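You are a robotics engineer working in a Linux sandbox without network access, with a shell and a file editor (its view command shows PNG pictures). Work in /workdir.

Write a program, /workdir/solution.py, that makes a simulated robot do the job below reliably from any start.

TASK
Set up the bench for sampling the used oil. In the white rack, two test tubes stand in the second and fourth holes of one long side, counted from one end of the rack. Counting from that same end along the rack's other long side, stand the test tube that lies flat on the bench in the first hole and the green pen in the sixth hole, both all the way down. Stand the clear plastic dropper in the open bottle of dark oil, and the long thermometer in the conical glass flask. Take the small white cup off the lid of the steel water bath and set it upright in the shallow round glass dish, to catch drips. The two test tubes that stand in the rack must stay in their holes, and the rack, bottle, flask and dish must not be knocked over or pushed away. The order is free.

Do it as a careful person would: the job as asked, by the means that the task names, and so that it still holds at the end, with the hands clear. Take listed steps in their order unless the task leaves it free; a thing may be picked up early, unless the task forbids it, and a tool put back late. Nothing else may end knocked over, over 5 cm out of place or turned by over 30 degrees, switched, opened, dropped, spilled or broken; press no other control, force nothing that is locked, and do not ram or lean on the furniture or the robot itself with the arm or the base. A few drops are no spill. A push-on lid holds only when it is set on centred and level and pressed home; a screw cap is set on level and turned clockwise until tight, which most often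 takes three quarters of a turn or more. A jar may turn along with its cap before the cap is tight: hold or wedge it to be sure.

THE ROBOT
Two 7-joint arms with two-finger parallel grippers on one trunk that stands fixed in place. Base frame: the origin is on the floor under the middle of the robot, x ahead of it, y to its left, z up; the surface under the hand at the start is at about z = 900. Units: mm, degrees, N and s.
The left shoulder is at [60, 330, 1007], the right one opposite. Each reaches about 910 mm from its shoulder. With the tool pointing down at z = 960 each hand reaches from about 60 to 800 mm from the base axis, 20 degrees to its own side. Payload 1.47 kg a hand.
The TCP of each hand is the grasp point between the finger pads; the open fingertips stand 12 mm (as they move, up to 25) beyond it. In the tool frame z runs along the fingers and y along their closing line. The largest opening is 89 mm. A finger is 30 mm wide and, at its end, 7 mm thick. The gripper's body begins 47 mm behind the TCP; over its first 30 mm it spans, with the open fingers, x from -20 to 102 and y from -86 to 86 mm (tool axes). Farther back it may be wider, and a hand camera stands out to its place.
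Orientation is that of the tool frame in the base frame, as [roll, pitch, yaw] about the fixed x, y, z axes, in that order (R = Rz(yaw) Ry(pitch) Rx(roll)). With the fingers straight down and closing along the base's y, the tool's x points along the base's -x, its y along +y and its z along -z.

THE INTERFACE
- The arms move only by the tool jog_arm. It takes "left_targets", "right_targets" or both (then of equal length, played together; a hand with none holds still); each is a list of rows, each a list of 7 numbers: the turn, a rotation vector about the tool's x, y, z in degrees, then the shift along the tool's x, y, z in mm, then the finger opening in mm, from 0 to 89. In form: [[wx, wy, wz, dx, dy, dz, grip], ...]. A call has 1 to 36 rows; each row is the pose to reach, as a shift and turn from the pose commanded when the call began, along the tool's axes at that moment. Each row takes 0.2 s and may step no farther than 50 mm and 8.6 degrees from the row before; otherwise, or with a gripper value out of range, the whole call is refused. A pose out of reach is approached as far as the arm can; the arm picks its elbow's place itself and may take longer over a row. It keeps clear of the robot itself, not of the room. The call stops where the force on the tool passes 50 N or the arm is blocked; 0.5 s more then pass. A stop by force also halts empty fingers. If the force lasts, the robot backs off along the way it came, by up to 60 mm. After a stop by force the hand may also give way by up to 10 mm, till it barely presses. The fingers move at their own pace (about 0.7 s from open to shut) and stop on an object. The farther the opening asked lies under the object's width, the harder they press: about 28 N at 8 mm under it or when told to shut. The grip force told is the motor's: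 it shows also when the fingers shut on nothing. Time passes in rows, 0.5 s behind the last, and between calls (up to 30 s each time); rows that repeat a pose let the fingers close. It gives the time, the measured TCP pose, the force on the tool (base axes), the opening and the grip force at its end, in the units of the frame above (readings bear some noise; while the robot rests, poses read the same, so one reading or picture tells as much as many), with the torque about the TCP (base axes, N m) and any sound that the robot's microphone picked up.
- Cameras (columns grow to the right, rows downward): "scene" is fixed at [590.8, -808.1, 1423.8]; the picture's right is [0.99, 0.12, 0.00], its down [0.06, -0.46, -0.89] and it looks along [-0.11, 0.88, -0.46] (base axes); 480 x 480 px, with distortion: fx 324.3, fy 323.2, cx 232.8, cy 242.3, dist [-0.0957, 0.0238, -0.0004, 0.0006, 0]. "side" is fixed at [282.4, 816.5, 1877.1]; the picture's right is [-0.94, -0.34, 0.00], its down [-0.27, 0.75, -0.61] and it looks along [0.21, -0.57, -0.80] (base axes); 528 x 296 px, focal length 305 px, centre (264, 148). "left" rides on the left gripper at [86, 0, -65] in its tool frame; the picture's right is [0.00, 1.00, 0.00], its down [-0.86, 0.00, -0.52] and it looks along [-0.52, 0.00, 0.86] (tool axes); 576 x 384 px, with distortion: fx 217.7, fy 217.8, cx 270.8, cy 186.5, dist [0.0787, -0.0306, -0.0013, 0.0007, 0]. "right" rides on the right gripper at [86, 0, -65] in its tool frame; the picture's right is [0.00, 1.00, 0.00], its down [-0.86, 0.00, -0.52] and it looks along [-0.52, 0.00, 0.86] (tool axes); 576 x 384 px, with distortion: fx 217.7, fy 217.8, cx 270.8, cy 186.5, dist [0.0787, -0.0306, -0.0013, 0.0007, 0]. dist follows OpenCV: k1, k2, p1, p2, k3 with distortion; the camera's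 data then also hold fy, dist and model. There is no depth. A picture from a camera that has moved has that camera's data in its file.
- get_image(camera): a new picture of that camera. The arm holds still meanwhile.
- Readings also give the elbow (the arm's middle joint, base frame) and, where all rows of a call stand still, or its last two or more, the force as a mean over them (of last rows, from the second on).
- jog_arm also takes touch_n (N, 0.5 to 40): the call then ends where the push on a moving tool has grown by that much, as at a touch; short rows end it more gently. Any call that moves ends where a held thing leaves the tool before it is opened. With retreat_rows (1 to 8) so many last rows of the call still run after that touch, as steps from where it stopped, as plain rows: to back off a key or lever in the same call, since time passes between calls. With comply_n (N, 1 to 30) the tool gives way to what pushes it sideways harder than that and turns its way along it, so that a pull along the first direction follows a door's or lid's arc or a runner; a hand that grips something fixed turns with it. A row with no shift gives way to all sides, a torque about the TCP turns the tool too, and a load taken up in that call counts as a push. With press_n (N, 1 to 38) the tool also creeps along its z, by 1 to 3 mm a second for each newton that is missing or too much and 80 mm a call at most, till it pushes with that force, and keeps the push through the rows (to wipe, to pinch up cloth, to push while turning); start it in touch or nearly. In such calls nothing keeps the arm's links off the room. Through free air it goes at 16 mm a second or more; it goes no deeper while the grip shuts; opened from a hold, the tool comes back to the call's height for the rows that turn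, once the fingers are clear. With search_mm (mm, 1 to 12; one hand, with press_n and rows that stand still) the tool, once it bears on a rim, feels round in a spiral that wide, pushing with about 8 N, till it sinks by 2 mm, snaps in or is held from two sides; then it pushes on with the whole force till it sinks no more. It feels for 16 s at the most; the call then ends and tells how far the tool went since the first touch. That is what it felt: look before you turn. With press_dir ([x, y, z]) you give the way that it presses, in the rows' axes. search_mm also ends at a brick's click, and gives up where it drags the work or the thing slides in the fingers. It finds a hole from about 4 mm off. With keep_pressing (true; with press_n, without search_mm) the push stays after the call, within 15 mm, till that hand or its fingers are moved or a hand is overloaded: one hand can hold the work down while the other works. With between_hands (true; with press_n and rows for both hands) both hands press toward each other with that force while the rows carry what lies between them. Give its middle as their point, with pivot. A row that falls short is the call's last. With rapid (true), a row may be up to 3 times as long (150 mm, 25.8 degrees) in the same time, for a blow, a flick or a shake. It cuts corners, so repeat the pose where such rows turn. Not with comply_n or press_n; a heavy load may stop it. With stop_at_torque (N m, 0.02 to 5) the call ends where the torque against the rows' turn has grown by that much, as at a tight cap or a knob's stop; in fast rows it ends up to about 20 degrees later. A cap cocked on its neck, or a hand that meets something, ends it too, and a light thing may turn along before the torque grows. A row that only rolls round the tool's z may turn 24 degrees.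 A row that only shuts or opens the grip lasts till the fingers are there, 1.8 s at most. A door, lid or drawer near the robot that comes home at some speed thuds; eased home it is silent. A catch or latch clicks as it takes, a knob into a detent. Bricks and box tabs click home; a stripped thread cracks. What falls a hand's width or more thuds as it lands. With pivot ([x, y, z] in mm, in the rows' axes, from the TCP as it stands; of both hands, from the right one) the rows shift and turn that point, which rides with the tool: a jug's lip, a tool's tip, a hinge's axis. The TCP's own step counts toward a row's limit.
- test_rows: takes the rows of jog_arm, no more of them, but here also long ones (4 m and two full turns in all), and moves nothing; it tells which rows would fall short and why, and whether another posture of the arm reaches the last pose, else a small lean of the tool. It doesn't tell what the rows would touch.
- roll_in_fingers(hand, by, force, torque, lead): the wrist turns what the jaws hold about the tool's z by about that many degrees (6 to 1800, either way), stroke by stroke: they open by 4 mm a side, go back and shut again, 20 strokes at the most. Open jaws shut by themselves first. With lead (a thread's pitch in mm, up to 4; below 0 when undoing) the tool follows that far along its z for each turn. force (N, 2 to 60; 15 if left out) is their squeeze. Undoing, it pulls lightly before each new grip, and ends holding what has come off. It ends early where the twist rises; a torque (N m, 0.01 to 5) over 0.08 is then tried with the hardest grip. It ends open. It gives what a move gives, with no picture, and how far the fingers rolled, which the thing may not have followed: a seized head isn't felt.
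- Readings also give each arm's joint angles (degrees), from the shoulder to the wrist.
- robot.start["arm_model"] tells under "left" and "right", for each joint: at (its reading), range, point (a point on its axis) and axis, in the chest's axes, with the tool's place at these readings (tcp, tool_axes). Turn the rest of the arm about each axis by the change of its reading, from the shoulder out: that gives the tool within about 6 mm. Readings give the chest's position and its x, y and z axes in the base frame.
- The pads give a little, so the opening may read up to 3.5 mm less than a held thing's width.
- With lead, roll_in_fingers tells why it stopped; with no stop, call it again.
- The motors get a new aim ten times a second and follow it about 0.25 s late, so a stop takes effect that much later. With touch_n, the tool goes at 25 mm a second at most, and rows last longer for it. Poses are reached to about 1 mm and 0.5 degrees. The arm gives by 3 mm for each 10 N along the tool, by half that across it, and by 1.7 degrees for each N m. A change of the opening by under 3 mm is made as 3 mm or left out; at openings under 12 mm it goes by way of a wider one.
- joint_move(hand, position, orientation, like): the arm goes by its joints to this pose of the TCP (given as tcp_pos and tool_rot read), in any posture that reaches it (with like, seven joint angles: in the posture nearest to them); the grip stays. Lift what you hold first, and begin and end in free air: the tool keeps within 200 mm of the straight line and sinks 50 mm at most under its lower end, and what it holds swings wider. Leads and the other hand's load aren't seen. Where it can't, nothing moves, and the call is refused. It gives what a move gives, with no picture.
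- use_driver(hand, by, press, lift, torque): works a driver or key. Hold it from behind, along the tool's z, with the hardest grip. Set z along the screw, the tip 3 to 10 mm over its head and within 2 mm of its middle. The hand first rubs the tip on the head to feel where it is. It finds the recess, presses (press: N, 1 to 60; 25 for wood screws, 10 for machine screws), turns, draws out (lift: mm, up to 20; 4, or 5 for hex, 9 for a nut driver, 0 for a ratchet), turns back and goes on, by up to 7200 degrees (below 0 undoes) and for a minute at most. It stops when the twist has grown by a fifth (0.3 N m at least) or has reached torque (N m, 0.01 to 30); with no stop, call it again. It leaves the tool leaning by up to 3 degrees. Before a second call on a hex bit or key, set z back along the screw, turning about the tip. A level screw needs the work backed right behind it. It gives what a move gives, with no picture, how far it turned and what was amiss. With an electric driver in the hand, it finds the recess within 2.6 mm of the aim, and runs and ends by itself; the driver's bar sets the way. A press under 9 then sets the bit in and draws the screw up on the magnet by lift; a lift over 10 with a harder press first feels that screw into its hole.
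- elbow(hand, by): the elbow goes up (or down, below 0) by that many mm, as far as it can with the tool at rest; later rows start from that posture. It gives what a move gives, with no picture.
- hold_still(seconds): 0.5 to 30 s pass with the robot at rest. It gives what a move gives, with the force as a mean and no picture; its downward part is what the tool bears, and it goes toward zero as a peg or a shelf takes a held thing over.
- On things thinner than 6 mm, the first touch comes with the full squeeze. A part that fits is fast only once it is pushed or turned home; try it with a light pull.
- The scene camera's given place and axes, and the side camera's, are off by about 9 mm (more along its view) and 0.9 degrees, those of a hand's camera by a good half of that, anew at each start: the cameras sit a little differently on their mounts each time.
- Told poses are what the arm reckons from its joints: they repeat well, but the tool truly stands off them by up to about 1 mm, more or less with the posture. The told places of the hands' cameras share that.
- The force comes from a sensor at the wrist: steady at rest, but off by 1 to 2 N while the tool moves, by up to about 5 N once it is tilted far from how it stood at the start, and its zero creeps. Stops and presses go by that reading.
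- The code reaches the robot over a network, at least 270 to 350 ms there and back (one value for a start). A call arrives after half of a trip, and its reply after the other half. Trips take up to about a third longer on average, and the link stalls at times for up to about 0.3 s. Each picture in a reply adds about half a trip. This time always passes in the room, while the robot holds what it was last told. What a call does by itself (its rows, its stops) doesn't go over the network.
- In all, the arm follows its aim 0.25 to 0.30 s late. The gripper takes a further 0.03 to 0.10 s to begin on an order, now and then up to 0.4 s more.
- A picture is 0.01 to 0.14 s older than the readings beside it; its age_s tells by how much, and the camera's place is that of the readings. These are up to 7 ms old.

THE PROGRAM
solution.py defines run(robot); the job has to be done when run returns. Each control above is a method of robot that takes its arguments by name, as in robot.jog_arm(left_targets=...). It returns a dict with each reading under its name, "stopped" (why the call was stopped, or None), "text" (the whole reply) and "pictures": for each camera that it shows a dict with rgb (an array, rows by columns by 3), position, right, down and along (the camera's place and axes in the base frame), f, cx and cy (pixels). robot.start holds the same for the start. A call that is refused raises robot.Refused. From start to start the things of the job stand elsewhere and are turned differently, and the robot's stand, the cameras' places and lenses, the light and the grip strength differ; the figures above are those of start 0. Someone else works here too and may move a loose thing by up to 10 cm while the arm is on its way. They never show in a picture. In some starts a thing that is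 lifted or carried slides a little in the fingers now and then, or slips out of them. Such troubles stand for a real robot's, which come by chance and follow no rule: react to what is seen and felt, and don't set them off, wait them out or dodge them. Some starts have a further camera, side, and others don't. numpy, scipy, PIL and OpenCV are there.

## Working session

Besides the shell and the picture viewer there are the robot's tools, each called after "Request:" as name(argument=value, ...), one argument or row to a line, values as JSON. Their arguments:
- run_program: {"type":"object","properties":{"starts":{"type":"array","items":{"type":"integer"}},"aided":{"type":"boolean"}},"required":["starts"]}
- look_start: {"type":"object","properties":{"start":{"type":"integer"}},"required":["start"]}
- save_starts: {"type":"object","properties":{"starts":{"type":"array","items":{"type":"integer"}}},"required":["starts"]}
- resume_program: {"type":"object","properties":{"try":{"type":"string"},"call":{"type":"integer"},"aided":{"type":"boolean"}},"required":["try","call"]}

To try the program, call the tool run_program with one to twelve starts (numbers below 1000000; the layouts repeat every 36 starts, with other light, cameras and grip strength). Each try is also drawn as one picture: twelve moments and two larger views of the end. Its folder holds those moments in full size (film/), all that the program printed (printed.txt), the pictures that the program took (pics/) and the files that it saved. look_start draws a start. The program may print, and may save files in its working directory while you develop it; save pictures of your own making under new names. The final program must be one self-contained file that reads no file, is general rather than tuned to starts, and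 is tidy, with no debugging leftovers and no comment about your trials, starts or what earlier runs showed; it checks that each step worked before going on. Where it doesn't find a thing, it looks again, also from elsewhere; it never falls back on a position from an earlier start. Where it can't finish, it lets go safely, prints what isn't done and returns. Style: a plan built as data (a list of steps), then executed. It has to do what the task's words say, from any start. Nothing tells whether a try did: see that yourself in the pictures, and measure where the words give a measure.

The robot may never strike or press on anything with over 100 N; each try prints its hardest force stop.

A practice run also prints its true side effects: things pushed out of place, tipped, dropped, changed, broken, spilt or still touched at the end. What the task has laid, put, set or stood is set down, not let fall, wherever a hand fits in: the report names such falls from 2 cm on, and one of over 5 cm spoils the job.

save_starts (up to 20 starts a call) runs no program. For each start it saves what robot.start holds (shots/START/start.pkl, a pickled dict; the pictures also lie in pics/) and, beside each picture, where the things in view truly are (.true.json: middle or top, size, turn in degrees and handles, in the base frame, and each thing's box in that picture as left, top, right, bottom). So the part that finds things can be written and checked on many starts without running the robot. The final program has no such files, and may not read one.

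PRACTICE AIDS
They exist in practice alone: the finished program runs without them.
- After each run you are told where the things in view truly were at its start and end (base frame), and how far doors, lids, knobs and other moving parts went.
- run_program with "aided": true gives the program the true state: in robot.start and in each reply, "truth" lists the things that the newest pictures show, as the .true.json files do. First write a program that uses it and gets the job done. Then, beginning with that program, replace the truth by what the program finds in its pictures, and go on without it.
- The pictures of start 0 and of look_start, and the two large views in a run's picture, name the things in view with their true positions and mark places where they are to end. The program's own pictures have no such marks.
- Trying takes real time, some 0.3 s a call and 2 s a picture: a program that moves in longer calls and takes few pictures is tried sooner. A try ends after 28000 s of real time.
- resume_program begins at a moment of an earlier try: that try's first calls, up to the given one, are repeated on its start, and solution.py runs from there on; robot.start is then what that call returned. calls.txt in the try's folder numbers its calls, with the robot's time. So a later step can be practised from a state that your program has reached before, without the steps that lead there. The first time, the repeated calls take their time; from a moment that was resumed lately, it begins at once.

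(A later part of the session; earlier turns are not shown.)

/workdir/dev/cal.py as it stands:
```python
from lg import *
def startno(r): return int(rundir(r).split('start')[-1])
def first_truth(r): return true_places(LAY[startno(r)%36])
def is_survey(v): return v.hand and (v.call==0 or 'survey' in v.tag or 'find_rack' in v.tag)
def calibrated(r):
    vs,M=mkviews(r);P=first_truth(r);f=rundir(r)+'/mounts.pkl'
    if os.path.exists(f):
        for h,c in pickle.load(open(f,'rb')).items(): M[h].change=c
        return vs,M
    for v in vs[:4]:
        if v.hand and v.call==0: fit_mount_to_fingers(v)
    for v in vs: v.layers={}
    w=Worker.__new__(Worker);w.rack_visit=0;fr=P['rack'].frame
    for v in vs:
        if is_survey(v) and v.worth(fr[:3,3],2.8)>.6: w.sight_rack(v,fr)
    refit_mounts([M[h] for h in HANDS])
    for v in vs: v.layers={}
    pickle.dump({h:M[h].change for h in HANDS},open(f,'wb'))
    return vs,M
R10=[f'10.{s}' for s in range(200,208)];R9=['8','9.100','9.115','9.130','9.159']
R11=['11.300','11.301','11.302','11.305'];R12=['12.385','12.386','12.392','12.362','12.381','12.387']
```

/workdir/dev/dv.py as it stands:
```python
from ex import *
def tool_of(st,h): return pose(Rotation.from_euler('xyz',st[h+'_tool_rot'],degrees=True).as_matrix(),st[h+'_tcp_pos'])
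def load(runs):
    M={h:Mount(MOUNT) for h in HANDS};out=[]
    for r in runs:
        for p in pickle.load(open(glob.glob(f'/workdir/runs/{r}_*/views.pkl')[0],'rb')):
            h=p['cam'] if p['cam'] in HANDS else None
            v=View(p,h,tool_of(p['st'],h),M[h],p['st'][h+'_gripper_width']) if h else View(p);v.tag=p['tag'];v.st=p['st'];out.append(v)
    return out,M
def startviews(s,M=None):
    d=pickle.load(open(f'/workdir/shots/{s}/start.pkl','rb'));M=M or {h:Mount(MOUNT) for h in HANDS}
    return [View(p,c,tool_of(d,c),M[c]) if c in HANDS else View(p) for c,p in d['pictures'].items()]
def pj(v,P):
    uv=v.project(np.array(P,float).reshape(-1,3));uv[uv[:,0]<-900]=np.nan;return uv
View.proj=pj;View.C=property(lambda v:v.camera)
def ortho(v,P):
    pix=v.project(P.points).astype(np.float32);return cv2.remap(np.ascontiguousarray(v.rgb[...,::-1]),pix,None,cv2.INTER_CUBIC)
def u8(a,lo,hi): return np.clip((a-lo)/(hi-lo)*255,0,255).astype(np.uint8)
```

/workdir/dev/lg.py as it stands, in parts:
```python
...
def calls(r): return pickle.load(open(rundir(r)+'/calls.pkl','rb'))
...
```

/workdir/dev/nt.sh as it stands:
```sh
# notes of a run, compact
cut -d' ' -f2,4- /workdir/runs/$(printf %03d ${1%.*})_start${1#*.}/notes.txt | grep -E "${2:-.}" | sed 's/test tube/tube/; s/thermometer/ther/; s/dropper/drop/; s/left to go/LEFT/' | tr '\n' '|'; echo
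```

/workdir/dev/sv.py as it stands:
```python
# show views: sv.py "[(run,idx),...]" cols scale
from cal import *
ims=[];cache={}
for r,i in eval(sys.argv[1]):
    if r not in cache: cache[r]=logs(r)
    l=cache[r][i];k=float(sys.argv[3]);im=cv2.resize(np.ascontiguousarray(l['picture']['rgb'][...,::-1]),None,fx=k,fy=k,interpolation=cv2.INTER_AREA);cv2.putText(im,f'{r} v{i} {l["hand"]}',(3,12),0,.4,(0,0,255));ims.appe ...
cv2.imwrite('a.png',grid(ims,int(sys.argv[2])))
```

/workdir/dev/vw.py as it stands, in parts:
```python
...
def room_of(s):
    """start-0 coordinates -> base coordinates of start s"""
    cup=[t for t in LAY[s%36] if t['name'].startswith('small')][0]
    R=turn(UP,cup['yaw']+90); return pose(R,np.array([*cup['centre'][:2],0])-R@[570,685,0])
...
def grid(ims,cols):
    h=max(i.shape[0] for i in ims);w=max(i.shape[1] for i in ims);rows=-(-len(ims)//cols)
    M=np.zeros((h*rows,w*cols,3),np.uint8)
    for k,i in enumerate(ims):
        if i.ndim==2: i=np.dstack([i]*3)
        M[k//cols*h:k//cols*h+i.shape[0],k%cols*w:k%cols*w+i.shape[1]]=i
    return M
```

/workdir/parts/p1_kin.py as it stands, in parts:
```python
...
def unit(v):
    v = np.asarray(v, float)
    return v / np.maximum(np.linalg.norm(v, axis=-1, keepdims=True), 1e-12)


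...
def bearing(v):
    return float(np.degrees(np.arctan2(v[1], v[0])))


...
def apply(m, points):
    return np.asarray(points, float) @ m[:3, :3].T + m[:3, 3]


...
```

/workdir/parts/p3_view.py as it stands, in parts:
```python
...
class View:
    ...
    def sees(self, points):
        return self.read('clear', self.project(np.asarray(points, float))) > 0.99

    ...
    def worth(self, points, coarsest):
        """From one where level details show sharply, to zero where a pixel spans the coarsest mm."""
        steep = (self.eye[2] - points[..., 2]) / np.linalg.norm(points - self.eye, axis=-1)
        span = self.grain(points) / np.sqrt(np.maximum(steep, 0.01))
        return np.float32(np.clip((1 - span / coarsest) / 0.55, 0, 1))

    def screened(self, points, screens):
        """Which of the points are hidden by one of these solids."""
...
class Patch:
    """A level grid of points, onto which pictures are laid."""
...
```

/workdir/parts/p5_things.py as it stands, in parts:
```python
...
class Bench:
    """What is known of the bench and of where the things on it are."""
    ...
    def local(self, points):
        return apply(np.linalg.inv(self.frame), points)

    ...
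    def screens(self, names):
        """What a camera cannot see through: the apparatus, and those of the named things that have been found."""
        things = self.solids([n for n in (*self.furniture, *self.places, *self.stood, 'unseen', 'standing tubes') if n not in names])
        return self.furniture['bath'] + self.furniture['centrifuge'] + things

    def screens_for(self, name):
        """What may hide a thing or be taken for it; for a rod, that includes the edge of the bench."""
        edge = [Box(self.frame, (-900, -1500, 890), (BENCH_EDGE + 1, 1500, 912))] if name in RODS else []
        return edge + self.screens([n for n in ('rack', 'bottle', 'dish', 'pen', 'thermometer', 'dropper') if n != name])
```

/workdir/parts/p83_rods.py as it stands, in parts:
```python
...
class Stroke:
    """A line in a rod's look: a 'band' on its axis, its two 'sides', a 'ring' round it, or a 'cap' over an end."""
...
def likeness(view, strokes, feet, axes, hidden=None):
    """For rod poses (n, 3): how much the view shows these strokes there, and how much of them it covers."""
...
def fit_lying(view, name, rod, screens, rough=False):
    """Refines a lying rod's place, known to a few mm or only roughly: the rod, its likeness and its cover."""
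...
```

```bash
cd /workdir/dev; cat u10.py; echo -----; cat u2.py; echo -----; cat u8.py; echo ----; cat lg.py; bash nt.sh 12.387 'tube|SETB'
```

```text
from cal import *
rows=[];ring=LOOKS['test tube'][2];ring=Stroke(ring.shape,ring.span,ring.radius,ring.beside,ring.layer,ring.contrast,1)
for r in R10+R11+R12:
    vs,M=calibrated(r);B=Bench(room_of(startno(r)));T=first_truth(r);B.places.update(T);t=T['test tube'];scr=B.screens_for('test tube')
    for v in vs:
        if not v.hand: continue
        P=true_places(v.truth) if v.truth else T
        if v.load is not None: break
        t=P.get('test tube',t);rim=t.at(149.);d=np.linalg.norm(v.eye-rim)
        if d>420 or not v.sees(rim) or v.screened(rim[None],scr)[0]: continue
        ax=unit(t.axis*[1,1,0]);sd=np.cross(UP,ax);G=np.array(list(product(np.arange(-4,4.1,.5),np.arange(-3,3.1,.5))))
        f=lambda e:likeness(v,[ring],t.foot+(G[:,:1]+e)*ax+G[:,1:]*sd,np.tile(ax,(len(G),1)))[0].max()
        s=unit(v.eye-rim);rows.append((d,np.degrees(np.arcsin(s@ax)),np.degrees(np.arctan2(abs(s@sd),s[2])),f(0),f(-148) if v.sees(t.foot) else np.nan,r=='12.387'))
R=np.array(rows,float);np.save('ring.npy',R)
for lo,hi in((0,250),(250,330),(330,420)):
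  for a in((-90,-35),(-35,-15),(-15,0),(0,15),(15,30),(30,45),(45,90)):
    m=(R[:,0]>lo)&(R[:,0]<=hi)&(R[:,1]>a[0])&(R[:,1]<=a[1])
    if m.any(): print(hi,a,m.sum(),np.percentile(R[m,3],[10,50,90]).round(2),'foot',np.nanpercentile(R[m,4],[50,90]).round(2),'387:',R[m&(R[:,5]>0),3].round(1))
-----
from cal import *
def rerr(a,b,n):
    d=a.at(RODS[n].length/2)-b.at(RODS[n].length/2);return '%.0f,%.1f,%.1f'%(d@b.axis,d@np.cross(UP,b.axis),wrap(bearing(a.axis)-bearing(b.axis)))
if __name__=='__main__':
 for r in eval(sys.argv[1]):
    vs,M=calibrated(r);T=first_truth(r);B=Bench(room_of(startno(r)));yaw=bearing(B.frame[:3,0])
    sv=[v for v in vs if is_survey(v)];B.places.update({n:T[n] for n in('rack','bottle','flask','dish')})
    out=[];t=time.time()
    for n in('pen','thermometer','dropper','test tube'):
        scr=B.screens(('rack','bottle','dish','pen','thermometer','dropper'))
        ok=lambda P:(gap(np.concatenate([P,0*P[...,:1]],-1)[...,None,:],scr)>3)&((apply(np.linalg.inv(B.frame),P)[...,0]>BENCH_EDGE+3))
        s=n[:3]
        rod,sc,lead=search_rod(sv,n,apply(B.frame,[660,70,0]),(700,1100),yaw,scr,ok)
        F=search_rod.dbg[2];far=lambda f:np.linalg.norm(f[0].at(RODS[n].length/2)-T[n].at(RODS[n].length/2))>60
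        s+=f' {rerr(rod,T[n],n)} {sc:.2f}({lead:.2f})/{max([f[1] for f in F if far(f)],default=0):.2f} #{[far(f) for f in F+[(T[n],)]].index(False)}'
        c=[v for v in vs if v.tag=='close '+n]
        if c:
            rod,sc,lead=search_rod(c,n,T[n].at(RODS[n].length/2),400,0,scr,ok);F=search_rod.dbg[2]
            s+=f' c {rerr(rod,T[n],n)} {sc:.2f}({lead:.2f})/{max([f[1] for f in F if far(f)],default=0):.2f}'
        out.append(s);B.places[n]=T[n]
    print(r,' | '.join(out),'%.0fs'%(time.time()-t),flush=True)
-----
from cal import *
from u2 import rerr
rng=np.random.default_rng(0)
tot={}
for r in eval(sys.argv[1]):
    vs,M=calibrated(r);T=first_truth(r);B=Bench(room_of(startno(r)));B.places.update(T);out=[]
    w=Worker.__new__(Worker);w.bench=B;seen=set()
    for i,v in enumerate(vs):
        if not(v.hand and ('still_lies' in v.tag or 'take_rod' in v.tag.split()[-3:])and v.load is None and 'look_at' not in v.tag): continue
        P=true_places(v.truth);n=min([n for n in RODS if n in P],key=lambda n:Capsule(P[n].foot,P[n].at(RODS[n].length),0).distance(v.tool[:3,3]*[1,1,0]+[0,0,905]))
        low=v.tool[2,3]<990
        if (n,low) in seen: continue
        seen.add((n,low))
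        B.places.update({k:P[k] for k in RODS if k in P})
        t=P[n];m=middle_of(n,t);B.places[n]=lying(n,m+rng.uniform(-3,3,3),bearing(t.axis)+rng.uniform(-1.5,1.5))
        rod=w.seen_lying(v,n);f=[]
        for a,d in((0.,55),(180.,55),(0.,30),(180.,30),(50.,55),(230.,55),(90.,20)):
            B.places[n]=lying(n,m+d*heading(a+bearing(t.axis)),bearing(t.axis));f.append(w.seen_lying(v,n) is not None)
        out.append(f'{n[:3]}{"L" if low else "H"} {rerr(rod,t,n) if rod else "NONE v%d"%i}'+(' FP'+''.join('01'[x] for x in f) if any(f) else ''))
    print(r,' | '.join(out),flush=True)
----
from truthy import *
def rundir(r):
    a,_,b=str(r).partition('.');return sorted(glob.glob(f'/workdir/runs/{int(a):03d}_start{b or "*"}'))[0]
def calls(r): return pickle.load(open(rundir(r)+'/calls.pkl','rb'))
def logs(r): return pickle.load(open(rundir(r)+'/views.pkl','rb'))
def mkviews(r,M=None):
    M=M or {h:Mount(MOUNT) for h in HANDS};out=[]
    for l in logs(r):
        v=View(l['picture'],l['hand'],l['tool'],M.get(l['hand']),l['opening'],l['load']);v.tag=l['tag'];v.truth=l['truth'];v.call=l['call'];out.append(v)
    return out,M
def sheet(vs,idx,cols=3,k=1,out='a.png'):
    ims=[]
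    for i in idx:
        im=big(vs[i],k);cv2.putText(im,f"{i} {vs[i].hand} {vs[i].tag[-30:]}",(3,14),0,.45,(0,0,255));ims.append(im)
    cv2.imwrite(out,grid(ims,cols))
def inhand(r):
    """pose of the things near a hand, in its tool frame, call by call"""
    for i,(n,k,rd,T,dt) in enumerate(calls(r)):
        if 'time' not in rd or not T or n=='get_image': continue
        for h in HANDS:
            if rd[h+'_finger_force']<5: continue
            I=np.linalg.inv(tool_of(rd,h))
            for t in T:
                nm=NAMES.get(t['name'],t['name'])
                if nm in RODS:
                    rod=true_rod(nm,t).moved(I);s=-(rod.foot-[0,0,20])@rod.axis
                    if np.linalg.norm(rod.at(np.clip(s,0,RODS[nm].length))-[0,0,20])<25: yield i+1,n,h,nm,rod,rd
                elif nm=='cup' and np.linalg.norm(apply(I,t['centre']))<50: yield i+1,n,h,nm,Rod(apply(I,t['centre']),np.array([0,0,t['tilt']])),rd
if __name__=='__main__':
    if sys.argv[1]=='hand':
        for i,n,h,nm,rod,rd in inhand(sys.argv[2]): print(i,n[:3],h[0],nm[:4],rod.foot.round(),round(np.degrees(np.arctan2(rod.axis[2],rod.axis[0]))) if nm!='cup' else rod.axis[2],rd[h+'_gripper_width'],rd[h+'_finger_force'])
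    if sys.argv[1]=='list':
        print([(i,l['hand'],l['tag'].split()[-2:]) for i,l in enumerate(logs(sys.argv[2]))])
    if sys.argv[1]=='show': sheet(mkviews(sys.argv[2])[0],eval(sys.argv[3]),int(sys.argv[4]),float(sys.argv[5]))
v19 standing tubes 0.92|v22 tube e1,-4.0,-0d 0.29 0.04|v23 tube e1,-4.0,-0d 0.25 0.01|v24 tube e2,-1.8,-180d 0.23 0.00|v25 tube e-1,-0.4,-1d 0.23 0.03|v34 tube e2,-1.0,0d 0.25 0.04|v35 tube e2,-1.0,0d 0.22 0.01|v36 tube e2,-1.0,0d 0.21 0.00|v37 tube e2,-1.0,0d 0.23 0.03|v49 tube e2,-1.1,1d 0.32 0.07|v50 tube e1,-2.7,1d 0.24 0.02|v51 tube e3,-3.1,180d 0.21 0.00|v52 tube e2,-1.1,1d 0.25 0.02|v52 SETBACK Missing the tube is not to be seen|v94 tube e1,-1.7,2d 0.32 0.09|v95 tube e1,-1.3,2d 0.23 0.02|v96 tube e1,-1.7,2d 0.28 0.05|v97 tube e-1,-1.1,-0d 0.27 0.03|v97 grasp tube inf None None|v97 shift tube 59.8 right g45 p-20 r10|v98 lies tube e-1,-1.1,1d 0.32|v99 lies tube e1,-4.6,4d 0.41|v99 grip tube -0.74 14.0|v99 grasp tube 23.6 right g122 p0|v100 lies tube e-1,-0.6,-0d 0.66|v101 lies tube e-1,0.4,-1d 0.90|v101 grip tube -1.2 16.1|v104 LEFT tube 0.00 -0.20|v105 in place tube 0.25|
```

```bash
cd /workdir/dev; python sv.py "[('12.387',23),('12.387',24),('12.387',25),('12.387',35),('12.387',36),('12.387',37)]" 3 1; cat > u11.py <<'E'
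from cal import *
r='12.387';vs,M=calibrated(r);T=first_truth(r);B=Bench(room_of(startno(r)));B.places.update(T);t=T['test tube'];scr=B.screens_for('test tube');n='test tube'
print(B.local(t.foot),B.local(t.at(150)))
for i,v in enumerate(vs[:98]):
    if not v.hand or v.load is not None: continue
    pts=t.at(np.linspace(0,150,9));w=v.worth(pts,4.0).mean()*(v.sees(pts)&~v.screened(pts,scr)).mean()**2
    if w<.4: continue
    a=fit_lying(v,n,t,scr,True);b=fit_lying(v,n,Rod(pts[-1],-t.axis),scr,True)
    s=unit(v.eye-t.at(149));ax=t.axis
    per=[likeness(v,[Stroke(k.shape,k.span,k.radius,k.beside,k.layer,k.contrast,abs(k.weight))],a[0].foot[None],a[0].axis[None])[0][0] for k in LOOKS[n]]
    print(i,'w%.2f d%.0f ang%.0f'%(w,np.linalg.norm(v.eye-t.at(75)),np.degrees(np.arcsin(s@ax))),'true %.2f/%.2f flip %.2f/%.2f'%(a[1],a[2],b[1],b[2]),np.round(per,2))
E
python u11.py
```

```text
[657.28 210.93 908.  ] [800.72 167.07 908.  ]
8 w0.72 d469 ang-6 true 0.43/1.00 flip 0.28/1.00 [ 0.09  0.64  0.59 -0.06  0.23  0.01 -0.34 -0.  ]
9 w0.95 d402 ang-12 true 0.25/1.00 flip 0.27/1.00 [ 0.13  0.64  0.11 -0.31  0.02  0.02 -0.11 -0.23]
12 w0.44 d354 ang9 true 0.50/0.77 flip 0.26/0.51 [ 0.21  0.63  0.72 -0.26  0.    0.    0.   -0.08]
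13 w1.00 d327 ang-10 true 0.22/1.00 flip 0.18/0.78 [ 0.01  0.6   0.19 -0.21 -0.19  0.03  0.11  0.  ]
14 w1.00 d343 ang-15 true 0.26/1.00 flip 0.26/1.00 [-0.07  0.69  0.18 -0.19  0.21 -0.01 -0.26 -0.18]
16 w0.76 d443 ang3 true 0.48/1.00 flip 0.33/1.00 [ 0.41  0.56  0.56  0.04  0.32 -0.05 -0.45 -0.44]
17 w0.45 d512 ang10 true 0.25/1.00 flip 0.23/1.00 [-0.08  0.77  0.16  0.01 -0.08 -0.03 -0.27 -0.18]
23 w1.00 d342 ang-21 true 0.20/1.00 flip 0.19/1.00 [-0.01  0.65  0.07  0.   -0.23 -0.02 -0.25 -0.04]
24 w1.00 d342 ang-15 true 0.27/1.00 flip 0.22/1.00 [-0.02  0.62  0.22 -0.19  0.41 -0.    0.07 -0.15]
25 w1.00 d340 ang-12 true 0.25/1.00 flip 0.10/1.00 [-0.24  0.47  0.57 -0.35 -0.34  0.03 -0.12 -0.02]
31 w1.00 d328 ang-10 true 0.35/1.00 flip 0.22/0.63 [-0.04  0.66  0.49 -0.25 -0.03 -0.07 -0.01 -0.04]
35 w1.00 d340 ang-21 true 0.15/1.00 flip 0.17/1.00 [ 0.05  0.53  0.05 -0.09 -0.45 -0.03 -0.19 -0.36]
36 w1.00 d340 ang-15 true 0.18/1.00 flip 0.20/1.00 [ 0.09  0.54  0.03 -0.04 -0.   -0.07  0.02 -0.45]
37 w1.00 d340 ang-13 true 0.26/1.00 flip 0.16/1.00 [-0.13  0.54  0.39 -0.18  0.04  0.01 -0.22 -0.1 ]
43 w0.72 d470 ang-5 true 0.35/1.00 flip 0.28/1.00 [ 0.07  0.71  0.37 -0.21 -0.06 -0.03 -0.36 -0.22]
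46 w1.00 d328 ang-10 true 0.32/1.00 flip 0.18/0.63 [-0.22  0.69  0.44 -0.29  0.39 -0.02 -0.09 -0.16]
47 w1.00 d344 ang-14 true 0.24/1.00 flip 0.27/1.00 [ 0.11  0.62  0.09 -0.05 -0.05 -0.03 -0.21 -0.37]
48 w0.80 d446 ang-29 true 0.28/1.00 flip 0.22/1.00 [ 0.18  0.46  0.31  0.01 -0.19 -0.04 -0.01  0.  ]
50 w1.00 d221 ang-18 true 0.18/1.00 flip 0.17/1.00 [ 0.16  0.47 -0.02 -0.07  0.04 -0.14 -0.5  -0.1 ]
51 w1.00 d221 ang-35 true 0.22/1.00 flip 0.18/1.00 [ 0.24  0.43  0.15 -0.09 -0.39  0.   -0.07 -0.4 ]
52 w1.00 d341 ang-21 true 0.29/1.00 flip 0.28/1.00 [-0.09  0.65  0.27 -0.17  0.43 -0.12 -0.23 -0.04]
58 w0.66 d455 ang1 true 0.39/1.00 flip 0.30/0.92 [-0.23  0.81  0.74  0.13  0.06 -0.01  0.   -0.45]
59 w0.56 d346 ang-50 true 0.08/0.71 flip 0.08/0.66 [ 0.04  0.14  0.09 -0.1  -0.02  0.    0.    0.  ]
87 w0.73 d468 ang-5 true 0.45/1.00 flip 0.28/1.00 [-0.03  0.84  0.59 -0.04  0.3   0.04 -0.04 -0.2 ]
89 w0.81 d445 ang-29 true 0.26/1.00 flip 0.22/1.00 [ 0.17  0.48  0.23 -0.17 -0.2   0.   -0.45 -0.15]
95 w0.79 d221 ang-18 true 0.15/0.75 flip 0.14/0.62 [ 0.14  0.14  0.18 -0.01 -0.02 -0.04 -0.32 -0.24]
96 w1.00 d221 ang-35 true 0.29/0.96 flip 0.23/0.81 [ 0.07  0.57  0.29 -0.02  0.03 -0.17  0.   -0.16]
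97 w1.00 d341 ang-21 true 0.24/1.00 flip 0.23/1.00 [ 0.11  0.62  0.08 -0.04  0.12 -0.09 -0.13  0.02]
```

View /workdir/dev/a.png

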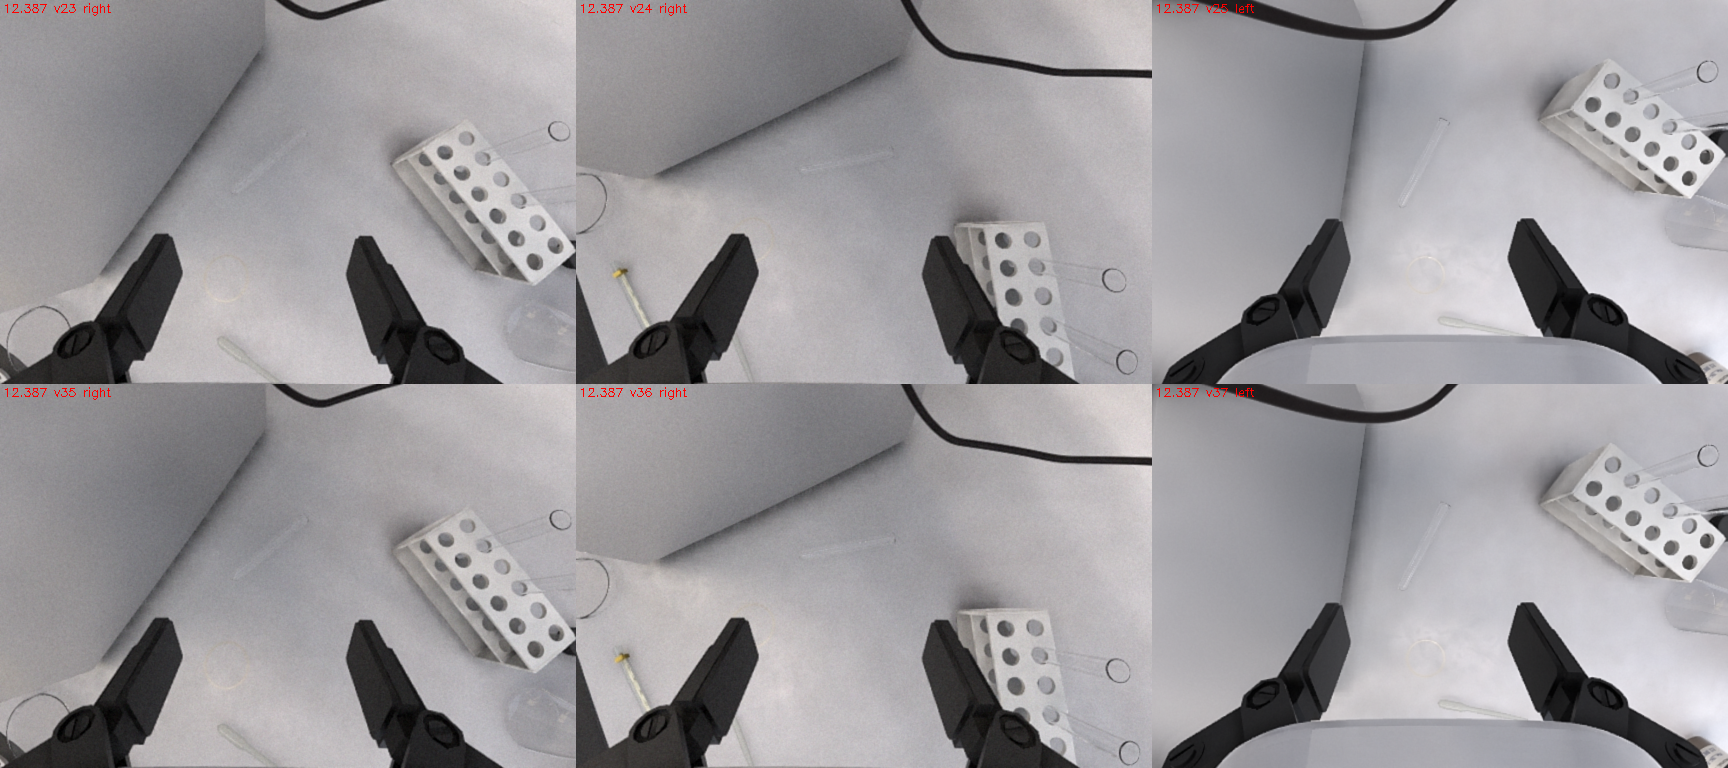

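```bash
cd /workdir/dev; cat > m1.py <<'E'
from cal import *
ok=[];
for r in R10+R11+R12:
    C=calls(r);last=None
    for i,(n,k,rd,T,dt) in enumerate(C):
        if n=='joint_move' and last:
            h=k['hand'];a=np.array(last[h+'_joint angles']);b=np.array(k['like'])
            if 'refused' in rd:
                nx=C[i+1][2].get(h+'_joint angles')
                print(r,i,h[0],a.round().astype(int),b.round().astype(int),rd['refused'][10:50],'off',np.abs(np.array(nx)-b).max().round() if nx else None)
            else: ok.append(np.r_[a,b,rd[h+'_joint angles']])
        if 'time' in rd and 'left_joint angles' in rd: last=rd
ok=np.array(ok);print(len(ok),'j6 goal pct',np.percentile(ok[:,12],[0,1,2,5,10,50]));print(np.sum(ok[:,12]<-20),np.sum(ok[:,12]<0),np.percentile(np.abs(ok[:,7:14]-ok[:,14:]).max(1),[50,90,99,100]))
E
python m1.py | sed 's/  */ /g' | cut -c1-150 | awk 'NR%1==0' | tail -70
```

```text
11.300 214 r [ 31 26 -8 56 -67 22 39] [ 31 26 -48 49 -91 -51 125] o way there; nothing moved off 19.0
11.300 219 r [ 8 30 -25 54 -100 -55 158] [ 23 33 -37 63 -45 0 64] o way there; nothing moved off 17.0
11.301 200 r [-44 -12 49 99 -46 27 116] [ -26 2 15 105 -120 -36 127] o way there; nothing moved off 30.0
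11.301 203 r [ -55 3 45 105 -122 -35 129] [ -50 -2 64 102 -115 27 118] o way there; nothing moved off 10.0
11.302 141 r [-28 -3 16 105 -91 2 53] [ -46 5 32 99 -120 -26 122] o way there; nothing moved off 22.0
11.305 254 l [ 35 34 -8 55 26 79 119] [ 66 20 -16 93 -52 16 41] o way there; nothing moved off 4.0
12.385 208 r [ -54 -7 61 102 99 2 -123] [ -56 -5 64 109 128 -32 -132] o way there; nothing moved off 23.0
12.392 337 r [ -4 -8 -19 88 -17 35 18] [ 30 31 -20 44 4 29 9] o way there; nothing moved off 19.0
12.392 383 l [-33 5 16 70 18 79 -28] [ -3 38 27 46 37 47 -57] o way there; nothing moved off 9.0
12.362 141 r [ 66 -10 -34 114 46 29 -77] [ 58 -11 -20 124 98 -26 -88] o way there; nothing moved off 81.0
12.362 143 r [-23 -22 49 137 60 -4 -38] [ 37 -26 -13 137 108 -49 -111] o way there; nothing moved off 86.0
12.362 145 r [-49 -59 44 155 51 21 -38] [ -6 -43 15 146 79 -14 -74] o way there; nothing moved off 10.0
12.362 147 r [ -7 -44 16 148 70 -13 -64] [ 37 -26 -13 137 108 -49 -111] o way there; nothing moved off 89.0
12.362 149 r [-52 -62 46 155 54 23 -40] [ -7 -44 16 146 81 -13 -76] o way there; nothing moved off 1.0
12.362 151 r [ -6 -44 15 146 80 -14 -75] [ 37 -26 -13 137 108 -49 -111] o way there; nothing moved off 88.0
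12.362 153 r [-51 -61 45 155 54 23 -39] [ 4 -40 12 143 79 -13 -51] o way there; nothing moved off 29.0
12.362 155 r [-25 -47 29 141 96 7 -57] [ 59 -19 -22 130 105 -48 -62] o way there; nothing moved off 104.0
12.362 157 r [-44 -56 53 148 59 20 6] [ 7 -37 16 139 82 -14 -28] o way there; nothing moved off 25.0
12.362 159 r [-18 -44 30 138 93 3 -30] [ 59 -19 -22 130 105 -48 -62] o way there; nothing moved off 101.0
12.362 214 l [ 35 20 25 72 -9 90 131] [ 31 4 9 109 -63 19 48] o way there; nothing moved off 8.0
12.362 227 l [ 1 -15 51 117 -76 16 110] [ 5 21 49 99 -1 -24 -15] o way there; nothing moved off 33.0
12.387 241 r [-33 -18 32 128 77 25 -56] [-39 7 61 108 57 -36 -51] o way there; nothing moved off 10.0
1441 j6 goal pct [-76.12 -32.37 -9.61 15.32 26.87 70.66]
22 41 [ 1.5 4.66 24.61 167.93]
```

```bash
cd /workdir/dev; cat mv.py; python - <<'E'
from truthy import *
print([t['name'] for t in LAY[3]])
for n in range(36):
    if n==11: continue
    caps=[t for t in LAY[n] if 'cap' in t['name']]
    if caps: print(n,caps);break
E
```

```text
from lg import *
def moves(r):
    last={}
    for i,(n,k,rd,T,dt) in enumerate(calls(r)):
        if not T: continue
        for t in T:
            nm=t['name']
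            if nm in('rk',) or (nm=='test tube'): continue
            c=np.array(t['centre'])
            if nm in last and np.linalg.norm(c-last[nm][0])>3 and abs(c[2]-last[nm][0][2])<3 and (c[2]<990 or nm.startswith('small')):
                held=any(rd.get(h+'_finger_force',0)>5 for h in HANDS)
                d={h:np.linalg.norm(np.array(rd[h+'_tcp_pos'])-last[nm][0]).round() for h in HANDS} if 'time' in rd and 'left_tcp_pos' in rd else None
                if not held or (d and min(d.values())>150): print(r,'call',i+1,'(last seen',last[nm][2],')',n,nm,(c-last[nm][0]).round(),'yaw',round(t.get('yaw',0)-last[nm][1]),'t',rd.get('time'),d)
            last[nm]=(c,t.get('yaw',0),i+1)
if __name__=='__main__':
    for r in sys.argv[1:]: moves(r)
['pen', 'rk', 'dropper', 'used engine oil bottle', 'lab thermometer', 'conical flask', 'test tube', 'rk', 'small white cup', 'petri dish', 'test tube', 'test tube', 'warming bath return hose', 'steel bath lid']
```

```bash
cd /workdir/dev; python mv.py 9.100 9.115 9.130 9.159 10.200 10.201 10.202 10.203 10.204 10.205 10.206 10.207 11.300 11.301 11.302 11.305 12.385 12.386 12.392 12.362 12.381 12.387 2>&1 | cut -c1-200 | sed 's/np.float64//g'; bash nt.sh 12.362; bash nt.sh 12.387 'pen|flask|ther'
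```

```text
9.100 call 73 (last seen 72 ) jog_arm pen [68. 42.  1.] yaw 14 t 154.2 {'left': (817.0), 'right': (64.0)}
9.115 call 77 (last seen 76 ) jog_arm pen [59.  3.  0.] yaw 0 t 145.8 {'left': (781.0), 'right': (62.0)}
9.130 call 110 (last seen 109 ) jog_arm pen [-8.  2. -1.] yaw 17 t 230.8 {'left': (817.0), 'right': (53.0)}
9.159 call 94 (last seen 93 ) jog_arm pen [-2.  4.  0.] yaw 1 t 192.2 {'left': (59.0), 'right': (1183.0)}
9.159 call 95 (last seen 94 ) jog_arm pen [-7.  1. -2.] yaw 27 t 194.8 {'left': (147.0), 'right': (1185.0)}
11.300 call 94 (last seen 93 ) jog_arm pen [3. 3. 0.] yaw 13 t 200.7 {'left': (938.0), 'right': (45.0)}
11.300 call 95 (last seen 94 ) jog_arm pen [-9.  4. -1.] yaw 92 t 203.4 {'left': (938.0), 'right': (125.0)}
11.301 call 135 (last seen 134 ) jog_arm pen [-4.  2.  0.] yaw -6 t 308.4 {'left': (931.0), 'right': (49.0)}
11.302 call 27 (last seen 26 ) joint_move conical flask [  4. -56.   0.] yaw 0 t 47.5 {'left': (1130.0), 'right': (179.0)}
11.302 call 125 (last seen 124 ) jog_arm pen [-2.  3.  0.] yaw 1 t 287.4 {'left': (863.0), 'right': (64.0)}
11.302 call 126 (last seen 125 ) jog_arm pen [-7. -1. -1.] yaw 49 t 289.8 {'left': (860.0), 'right': (160.0)}
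11.305 call 105 (last seen 104 ) jog_arm pen [-8.  1. -1.] yaw -79 t 237.9 {'left': (903.0), 'right': (45.0)}
12.385 call 131 (last seen 130 ) jog_arm pen [-5.  3. -1.] yaw 52 t 377.8 {'left': (959.0), 'right': (122.0)}
12.386 call 90 (last seen 89 ) jog_arm pen [ 3. -1.  0.] yaw 2 t 202.0 {'left': (1168.0), 'right': (56.0)}
12.386 call 91 (last seen 90 ) jog_arm pen [ 7.  4. -1.] yaw -334 t 204.5 {'left': (1169.0), 'right': (148.0)}
12.386 call 113 (last seen 112 ) jog_arm used engine oil bottle [ 0. -3.  1.] yaw 0 t 277.2 {'left': (1249.0), 'right': (84.0)}
12.386 call 114 (last seen 113 ) jog_arm used engine oil bottle [ 1.  3. -1.] yaw -1 t 279.6 {'left': (1251.0), 'right': (159.0)}
12.392 call 116 (last seen 115 ) jog_arm pen [-1.  7.  0.] yaw -47 t 289.2 {'left': (1274.0), 'right': (38.0)}
12.362 call 93 (last seen 92 ) joint_move conical flask [-55. -28.   1.] yaw 0 t 222.4 {'left': (857.0), 'right': (174.0)}
12.362 call 127 (last seen 126 ) jog_arm pen [ 7. -3.  0.] yaw 12 t 292.0 {'left': (911.0), 'right': (46.0)}
12.362 call 145 (last seen 143 ) jog_arm conical flask [ 3. -2.  0.] yaw 3 t 331.7 {'left': (848.0), 'right': (259.0)}
12.381 call 92 (last seen 91 ) jog_arm pen [-4. -2. -1.] yaw 0 t 221.0 {'left': (1211.0), 'right': (24.0)}
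12.381 call 114 (last seen 113 ) jog_arm pen [-7.  3.  0.] yaw -68 t 269.4 {'left': (1078.0), 'right': (136.0)}
12.381 call 138 (last seen 137 ) jog_arm dropper [-4.  1. -1.] yaw -28 t 317.5 {'left': (1218.0), 'right': (81.0)}
12.387 call 154 (last seen 153 ) jog_arm pen [ 0. -4.  0.] yaw -1 t 502.3 {'left': (1103.0), 'right': (46.0)}
12.387 call 155 (last seen 154 ) jog_arm pen [-8.  2.  0.] yaw -78 t 504.8 {'left': (1106.0), 'right': (123.0)}
12.387 call 223 (last seen 222 ) jog_arm lab thermometer [-12. -49.   1.] yaw 0 t 655.4 {'left': (781.0), 'right': (68.0)}
12.387 call 224 (last seen 223 ) get_image lab thermometer [ -9. -38.   0.] yaw -1 t None None
v14 rack 0.65|v17 standing tubes 0.96|v17 bottle e0.5 0.21 1.0|v18 bottle e1.1 0.30 1.0|v18 flask e0.1 0.35 1.0|v18 dish e1.1 0.63 1.0|v18 pen e2,-1.6,-0d 0.74 0.25|v18 ther e0,0.2,0d 0.56 0.27|v18 drop e-9,-1.7,1d 0.73 0.40|v18 tube e1,1.4,0d 0.55 0.10|v18 grasp tube 59.1 right g122 p-12|v18 shift tube 40.5 right g75 p0 cf|v19 lies tube e-1,0.4,0d 0.37|v20 lies tube e-1,0.4,0d 0.28|v20 grip tube -2.4 14.9|v20 grasp tube 27.7 right g122 p0|v21 lies tube e1,-0.5,-0d 0.70|v22 lies tube e1,0.0,-0d 0.57|v22 grip tube -2.3 16.1|v23 stands rack e1.3 0.64 1.2|v24 over rack 0.00 0.04|v25 LEFT tube 0.00 63.7|v26 LEFT tube 6.0 -1.5|v27 in place tube 0.30|v27 grasp pen inf None None|v27 shift pen 41.0 right g23 p0 cf|v28 lies pen e-0,-0.6,-1d 0.79|v29 lies pen e1,-1.1,0d 0.72|v29 grip pen -1.9 9.3|v29 grasp pen 20.4 right g114 p0|v30 lies pen e-1,-2.0,-0d 0.79|v31 lies pen e-4,-2.0,-0d 0.74|v31 grip pen -1.8 12.1|v32 stands rack e1.5 0.68 1.6|v33 over rack 0.01 0.03|v34 LEFT pen 0.00 -0.80|v35 in place pen 0.67|v35 grasp drop 20.4 right g137 p0|v36 lies drop e-2,-0.6,1d 0.74|v37 lies drop e-1,-0.1,0d 0.62|v37 grip drop -1.6 12.7|v37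 refused joint_move it found no way there; nothing moved|v37 refused joint_move it found no way there; nothing moved|v37 refused joint_move it found no way there; nothing moved|v37 refused joint_move it found no way there; nothing moved|v37 refused joint_move it found no way there; nothing moved|v37 refused joint_move it found no way there; nothing moved|v37 refused joint_move it found no way there; nothing moved|v37 refused joint_move it found no way there; nothing moved|v37 refused joint_move it found no way there; nothing moved|v37 refused joint_move it found no way there; nothing moved|v38 stands bottle e0.8 0.64 0.64|v39 over bottle 0.00 0.00|v40 LEFT drop 0.00 -3.1|v41 in place drop 0.35|v42 cup e3.0 0.46 1.0|v42 cup left 45|v43 stands cup e0.9 0.74|v44 stands cup e0.9 0.75|v45 stands dish e1.6 0.74 2.4|v46 over dish 0.00 0.14|v46 LEFT cup -1.0|v47 in place cup 0.67|v47 grasp ther 12.0 left g195 p0|v48 lies ther e0,1.2,0d 0.81|v49 lies ther e-1,0.2,0d 0.92|v49 grip ther -1.2 10.8|v49 refused joint_move it found no way there; nothing moved|v50 stands flask e84.3 0.04 22.6|v51 stands flask e53.4 0.07 13.5|v53 flask e2.7 0.47 1.0|v53 refused joint_move it found no way there; nothing moved|v54 over flask 0.00 0.00|v55 LEFT ther 0.00 0.30|v56 in place ther 0.47|
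v19 flask e1.1 0.26 1.0|v20 flask e0.8 0.27 1.0|v21 flask e1.0 0.29 1.0|v22 flask e0.9 0.29 1.0|v22 pen e0,-0.3,0d 0.76 0.27|v22 ther e-6,1.2,-1d 0.60 0.20|v52 grasp pen 14.7 right g114 p0|v53 lies pen e-2,-0.4,-0d 0.81|v54 lies pen e-2,-1.9,-0d 0.79|v54 grip pen -1.00 12.2|v57 LEFT pen 0.00 -1.7|v58 in place pen 0.33|v72 grasp ther 14.8 right g195 p0|v73 lies ther e-0,0.1,-0d 0.78|v74 lies ther e83,-27.4,-2d 0.01|v76 ther e3,0.3,1d 0.63 0.31|v76 grasp ther 12.0 right g195 p0|v77 lies ther e1,0.2,0d 0.82|v78 lies ther e-0,-0.3,0d 0.83|v78 grip ther -0.90 10.8|v79 stands flask e0.9 0.46 0.09|v79 refused joint_move it found no way there; nothing moved|v80 over flask 0.00 0.15|v81 LEFT ther 0.00 0.70|v82 in place ther 0.52|
```

```bash
cd /workdir/dev; cat > o9.py <<'E'
from cal import *
ims=[]
for r in eval(sys.argv[1]):
    vs,M=calibrated(r);F=room_of(startno(r));yaw=bearing(F[:3,0]);B=Bench(F);T=first_truth(r)
    P=Patch(apply(F,[680,40,906]),(760,1200),3.0,yaw);st=[]
    for v in vs:
        if is_survey(v):
            c,cov=P.lay(v,'colour',B.screens(()));w=cov*v.worth(P.points,4.)
            st.append(np.where(w[...,None]>.3,c,np.nan))
    with warnings.catch_warnings():
        warnings.simplefilter('ignore');im=np.nan_to_num(np.exp(np.nanmedian(st,0))-12).clip(0,255).astype(np.uint8)[::-1,::-1,::-1].copy()
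    cv2.putText(im,'%s L%d'%(r,startno(r)%36),(3,12),0,.4,(0,0,255));ims.append(im)
cv2.imwrite('a.png',grid(ims,4))
E
python o9.py "R10+R11+R12[:4]"
```

```text
(no output)
```

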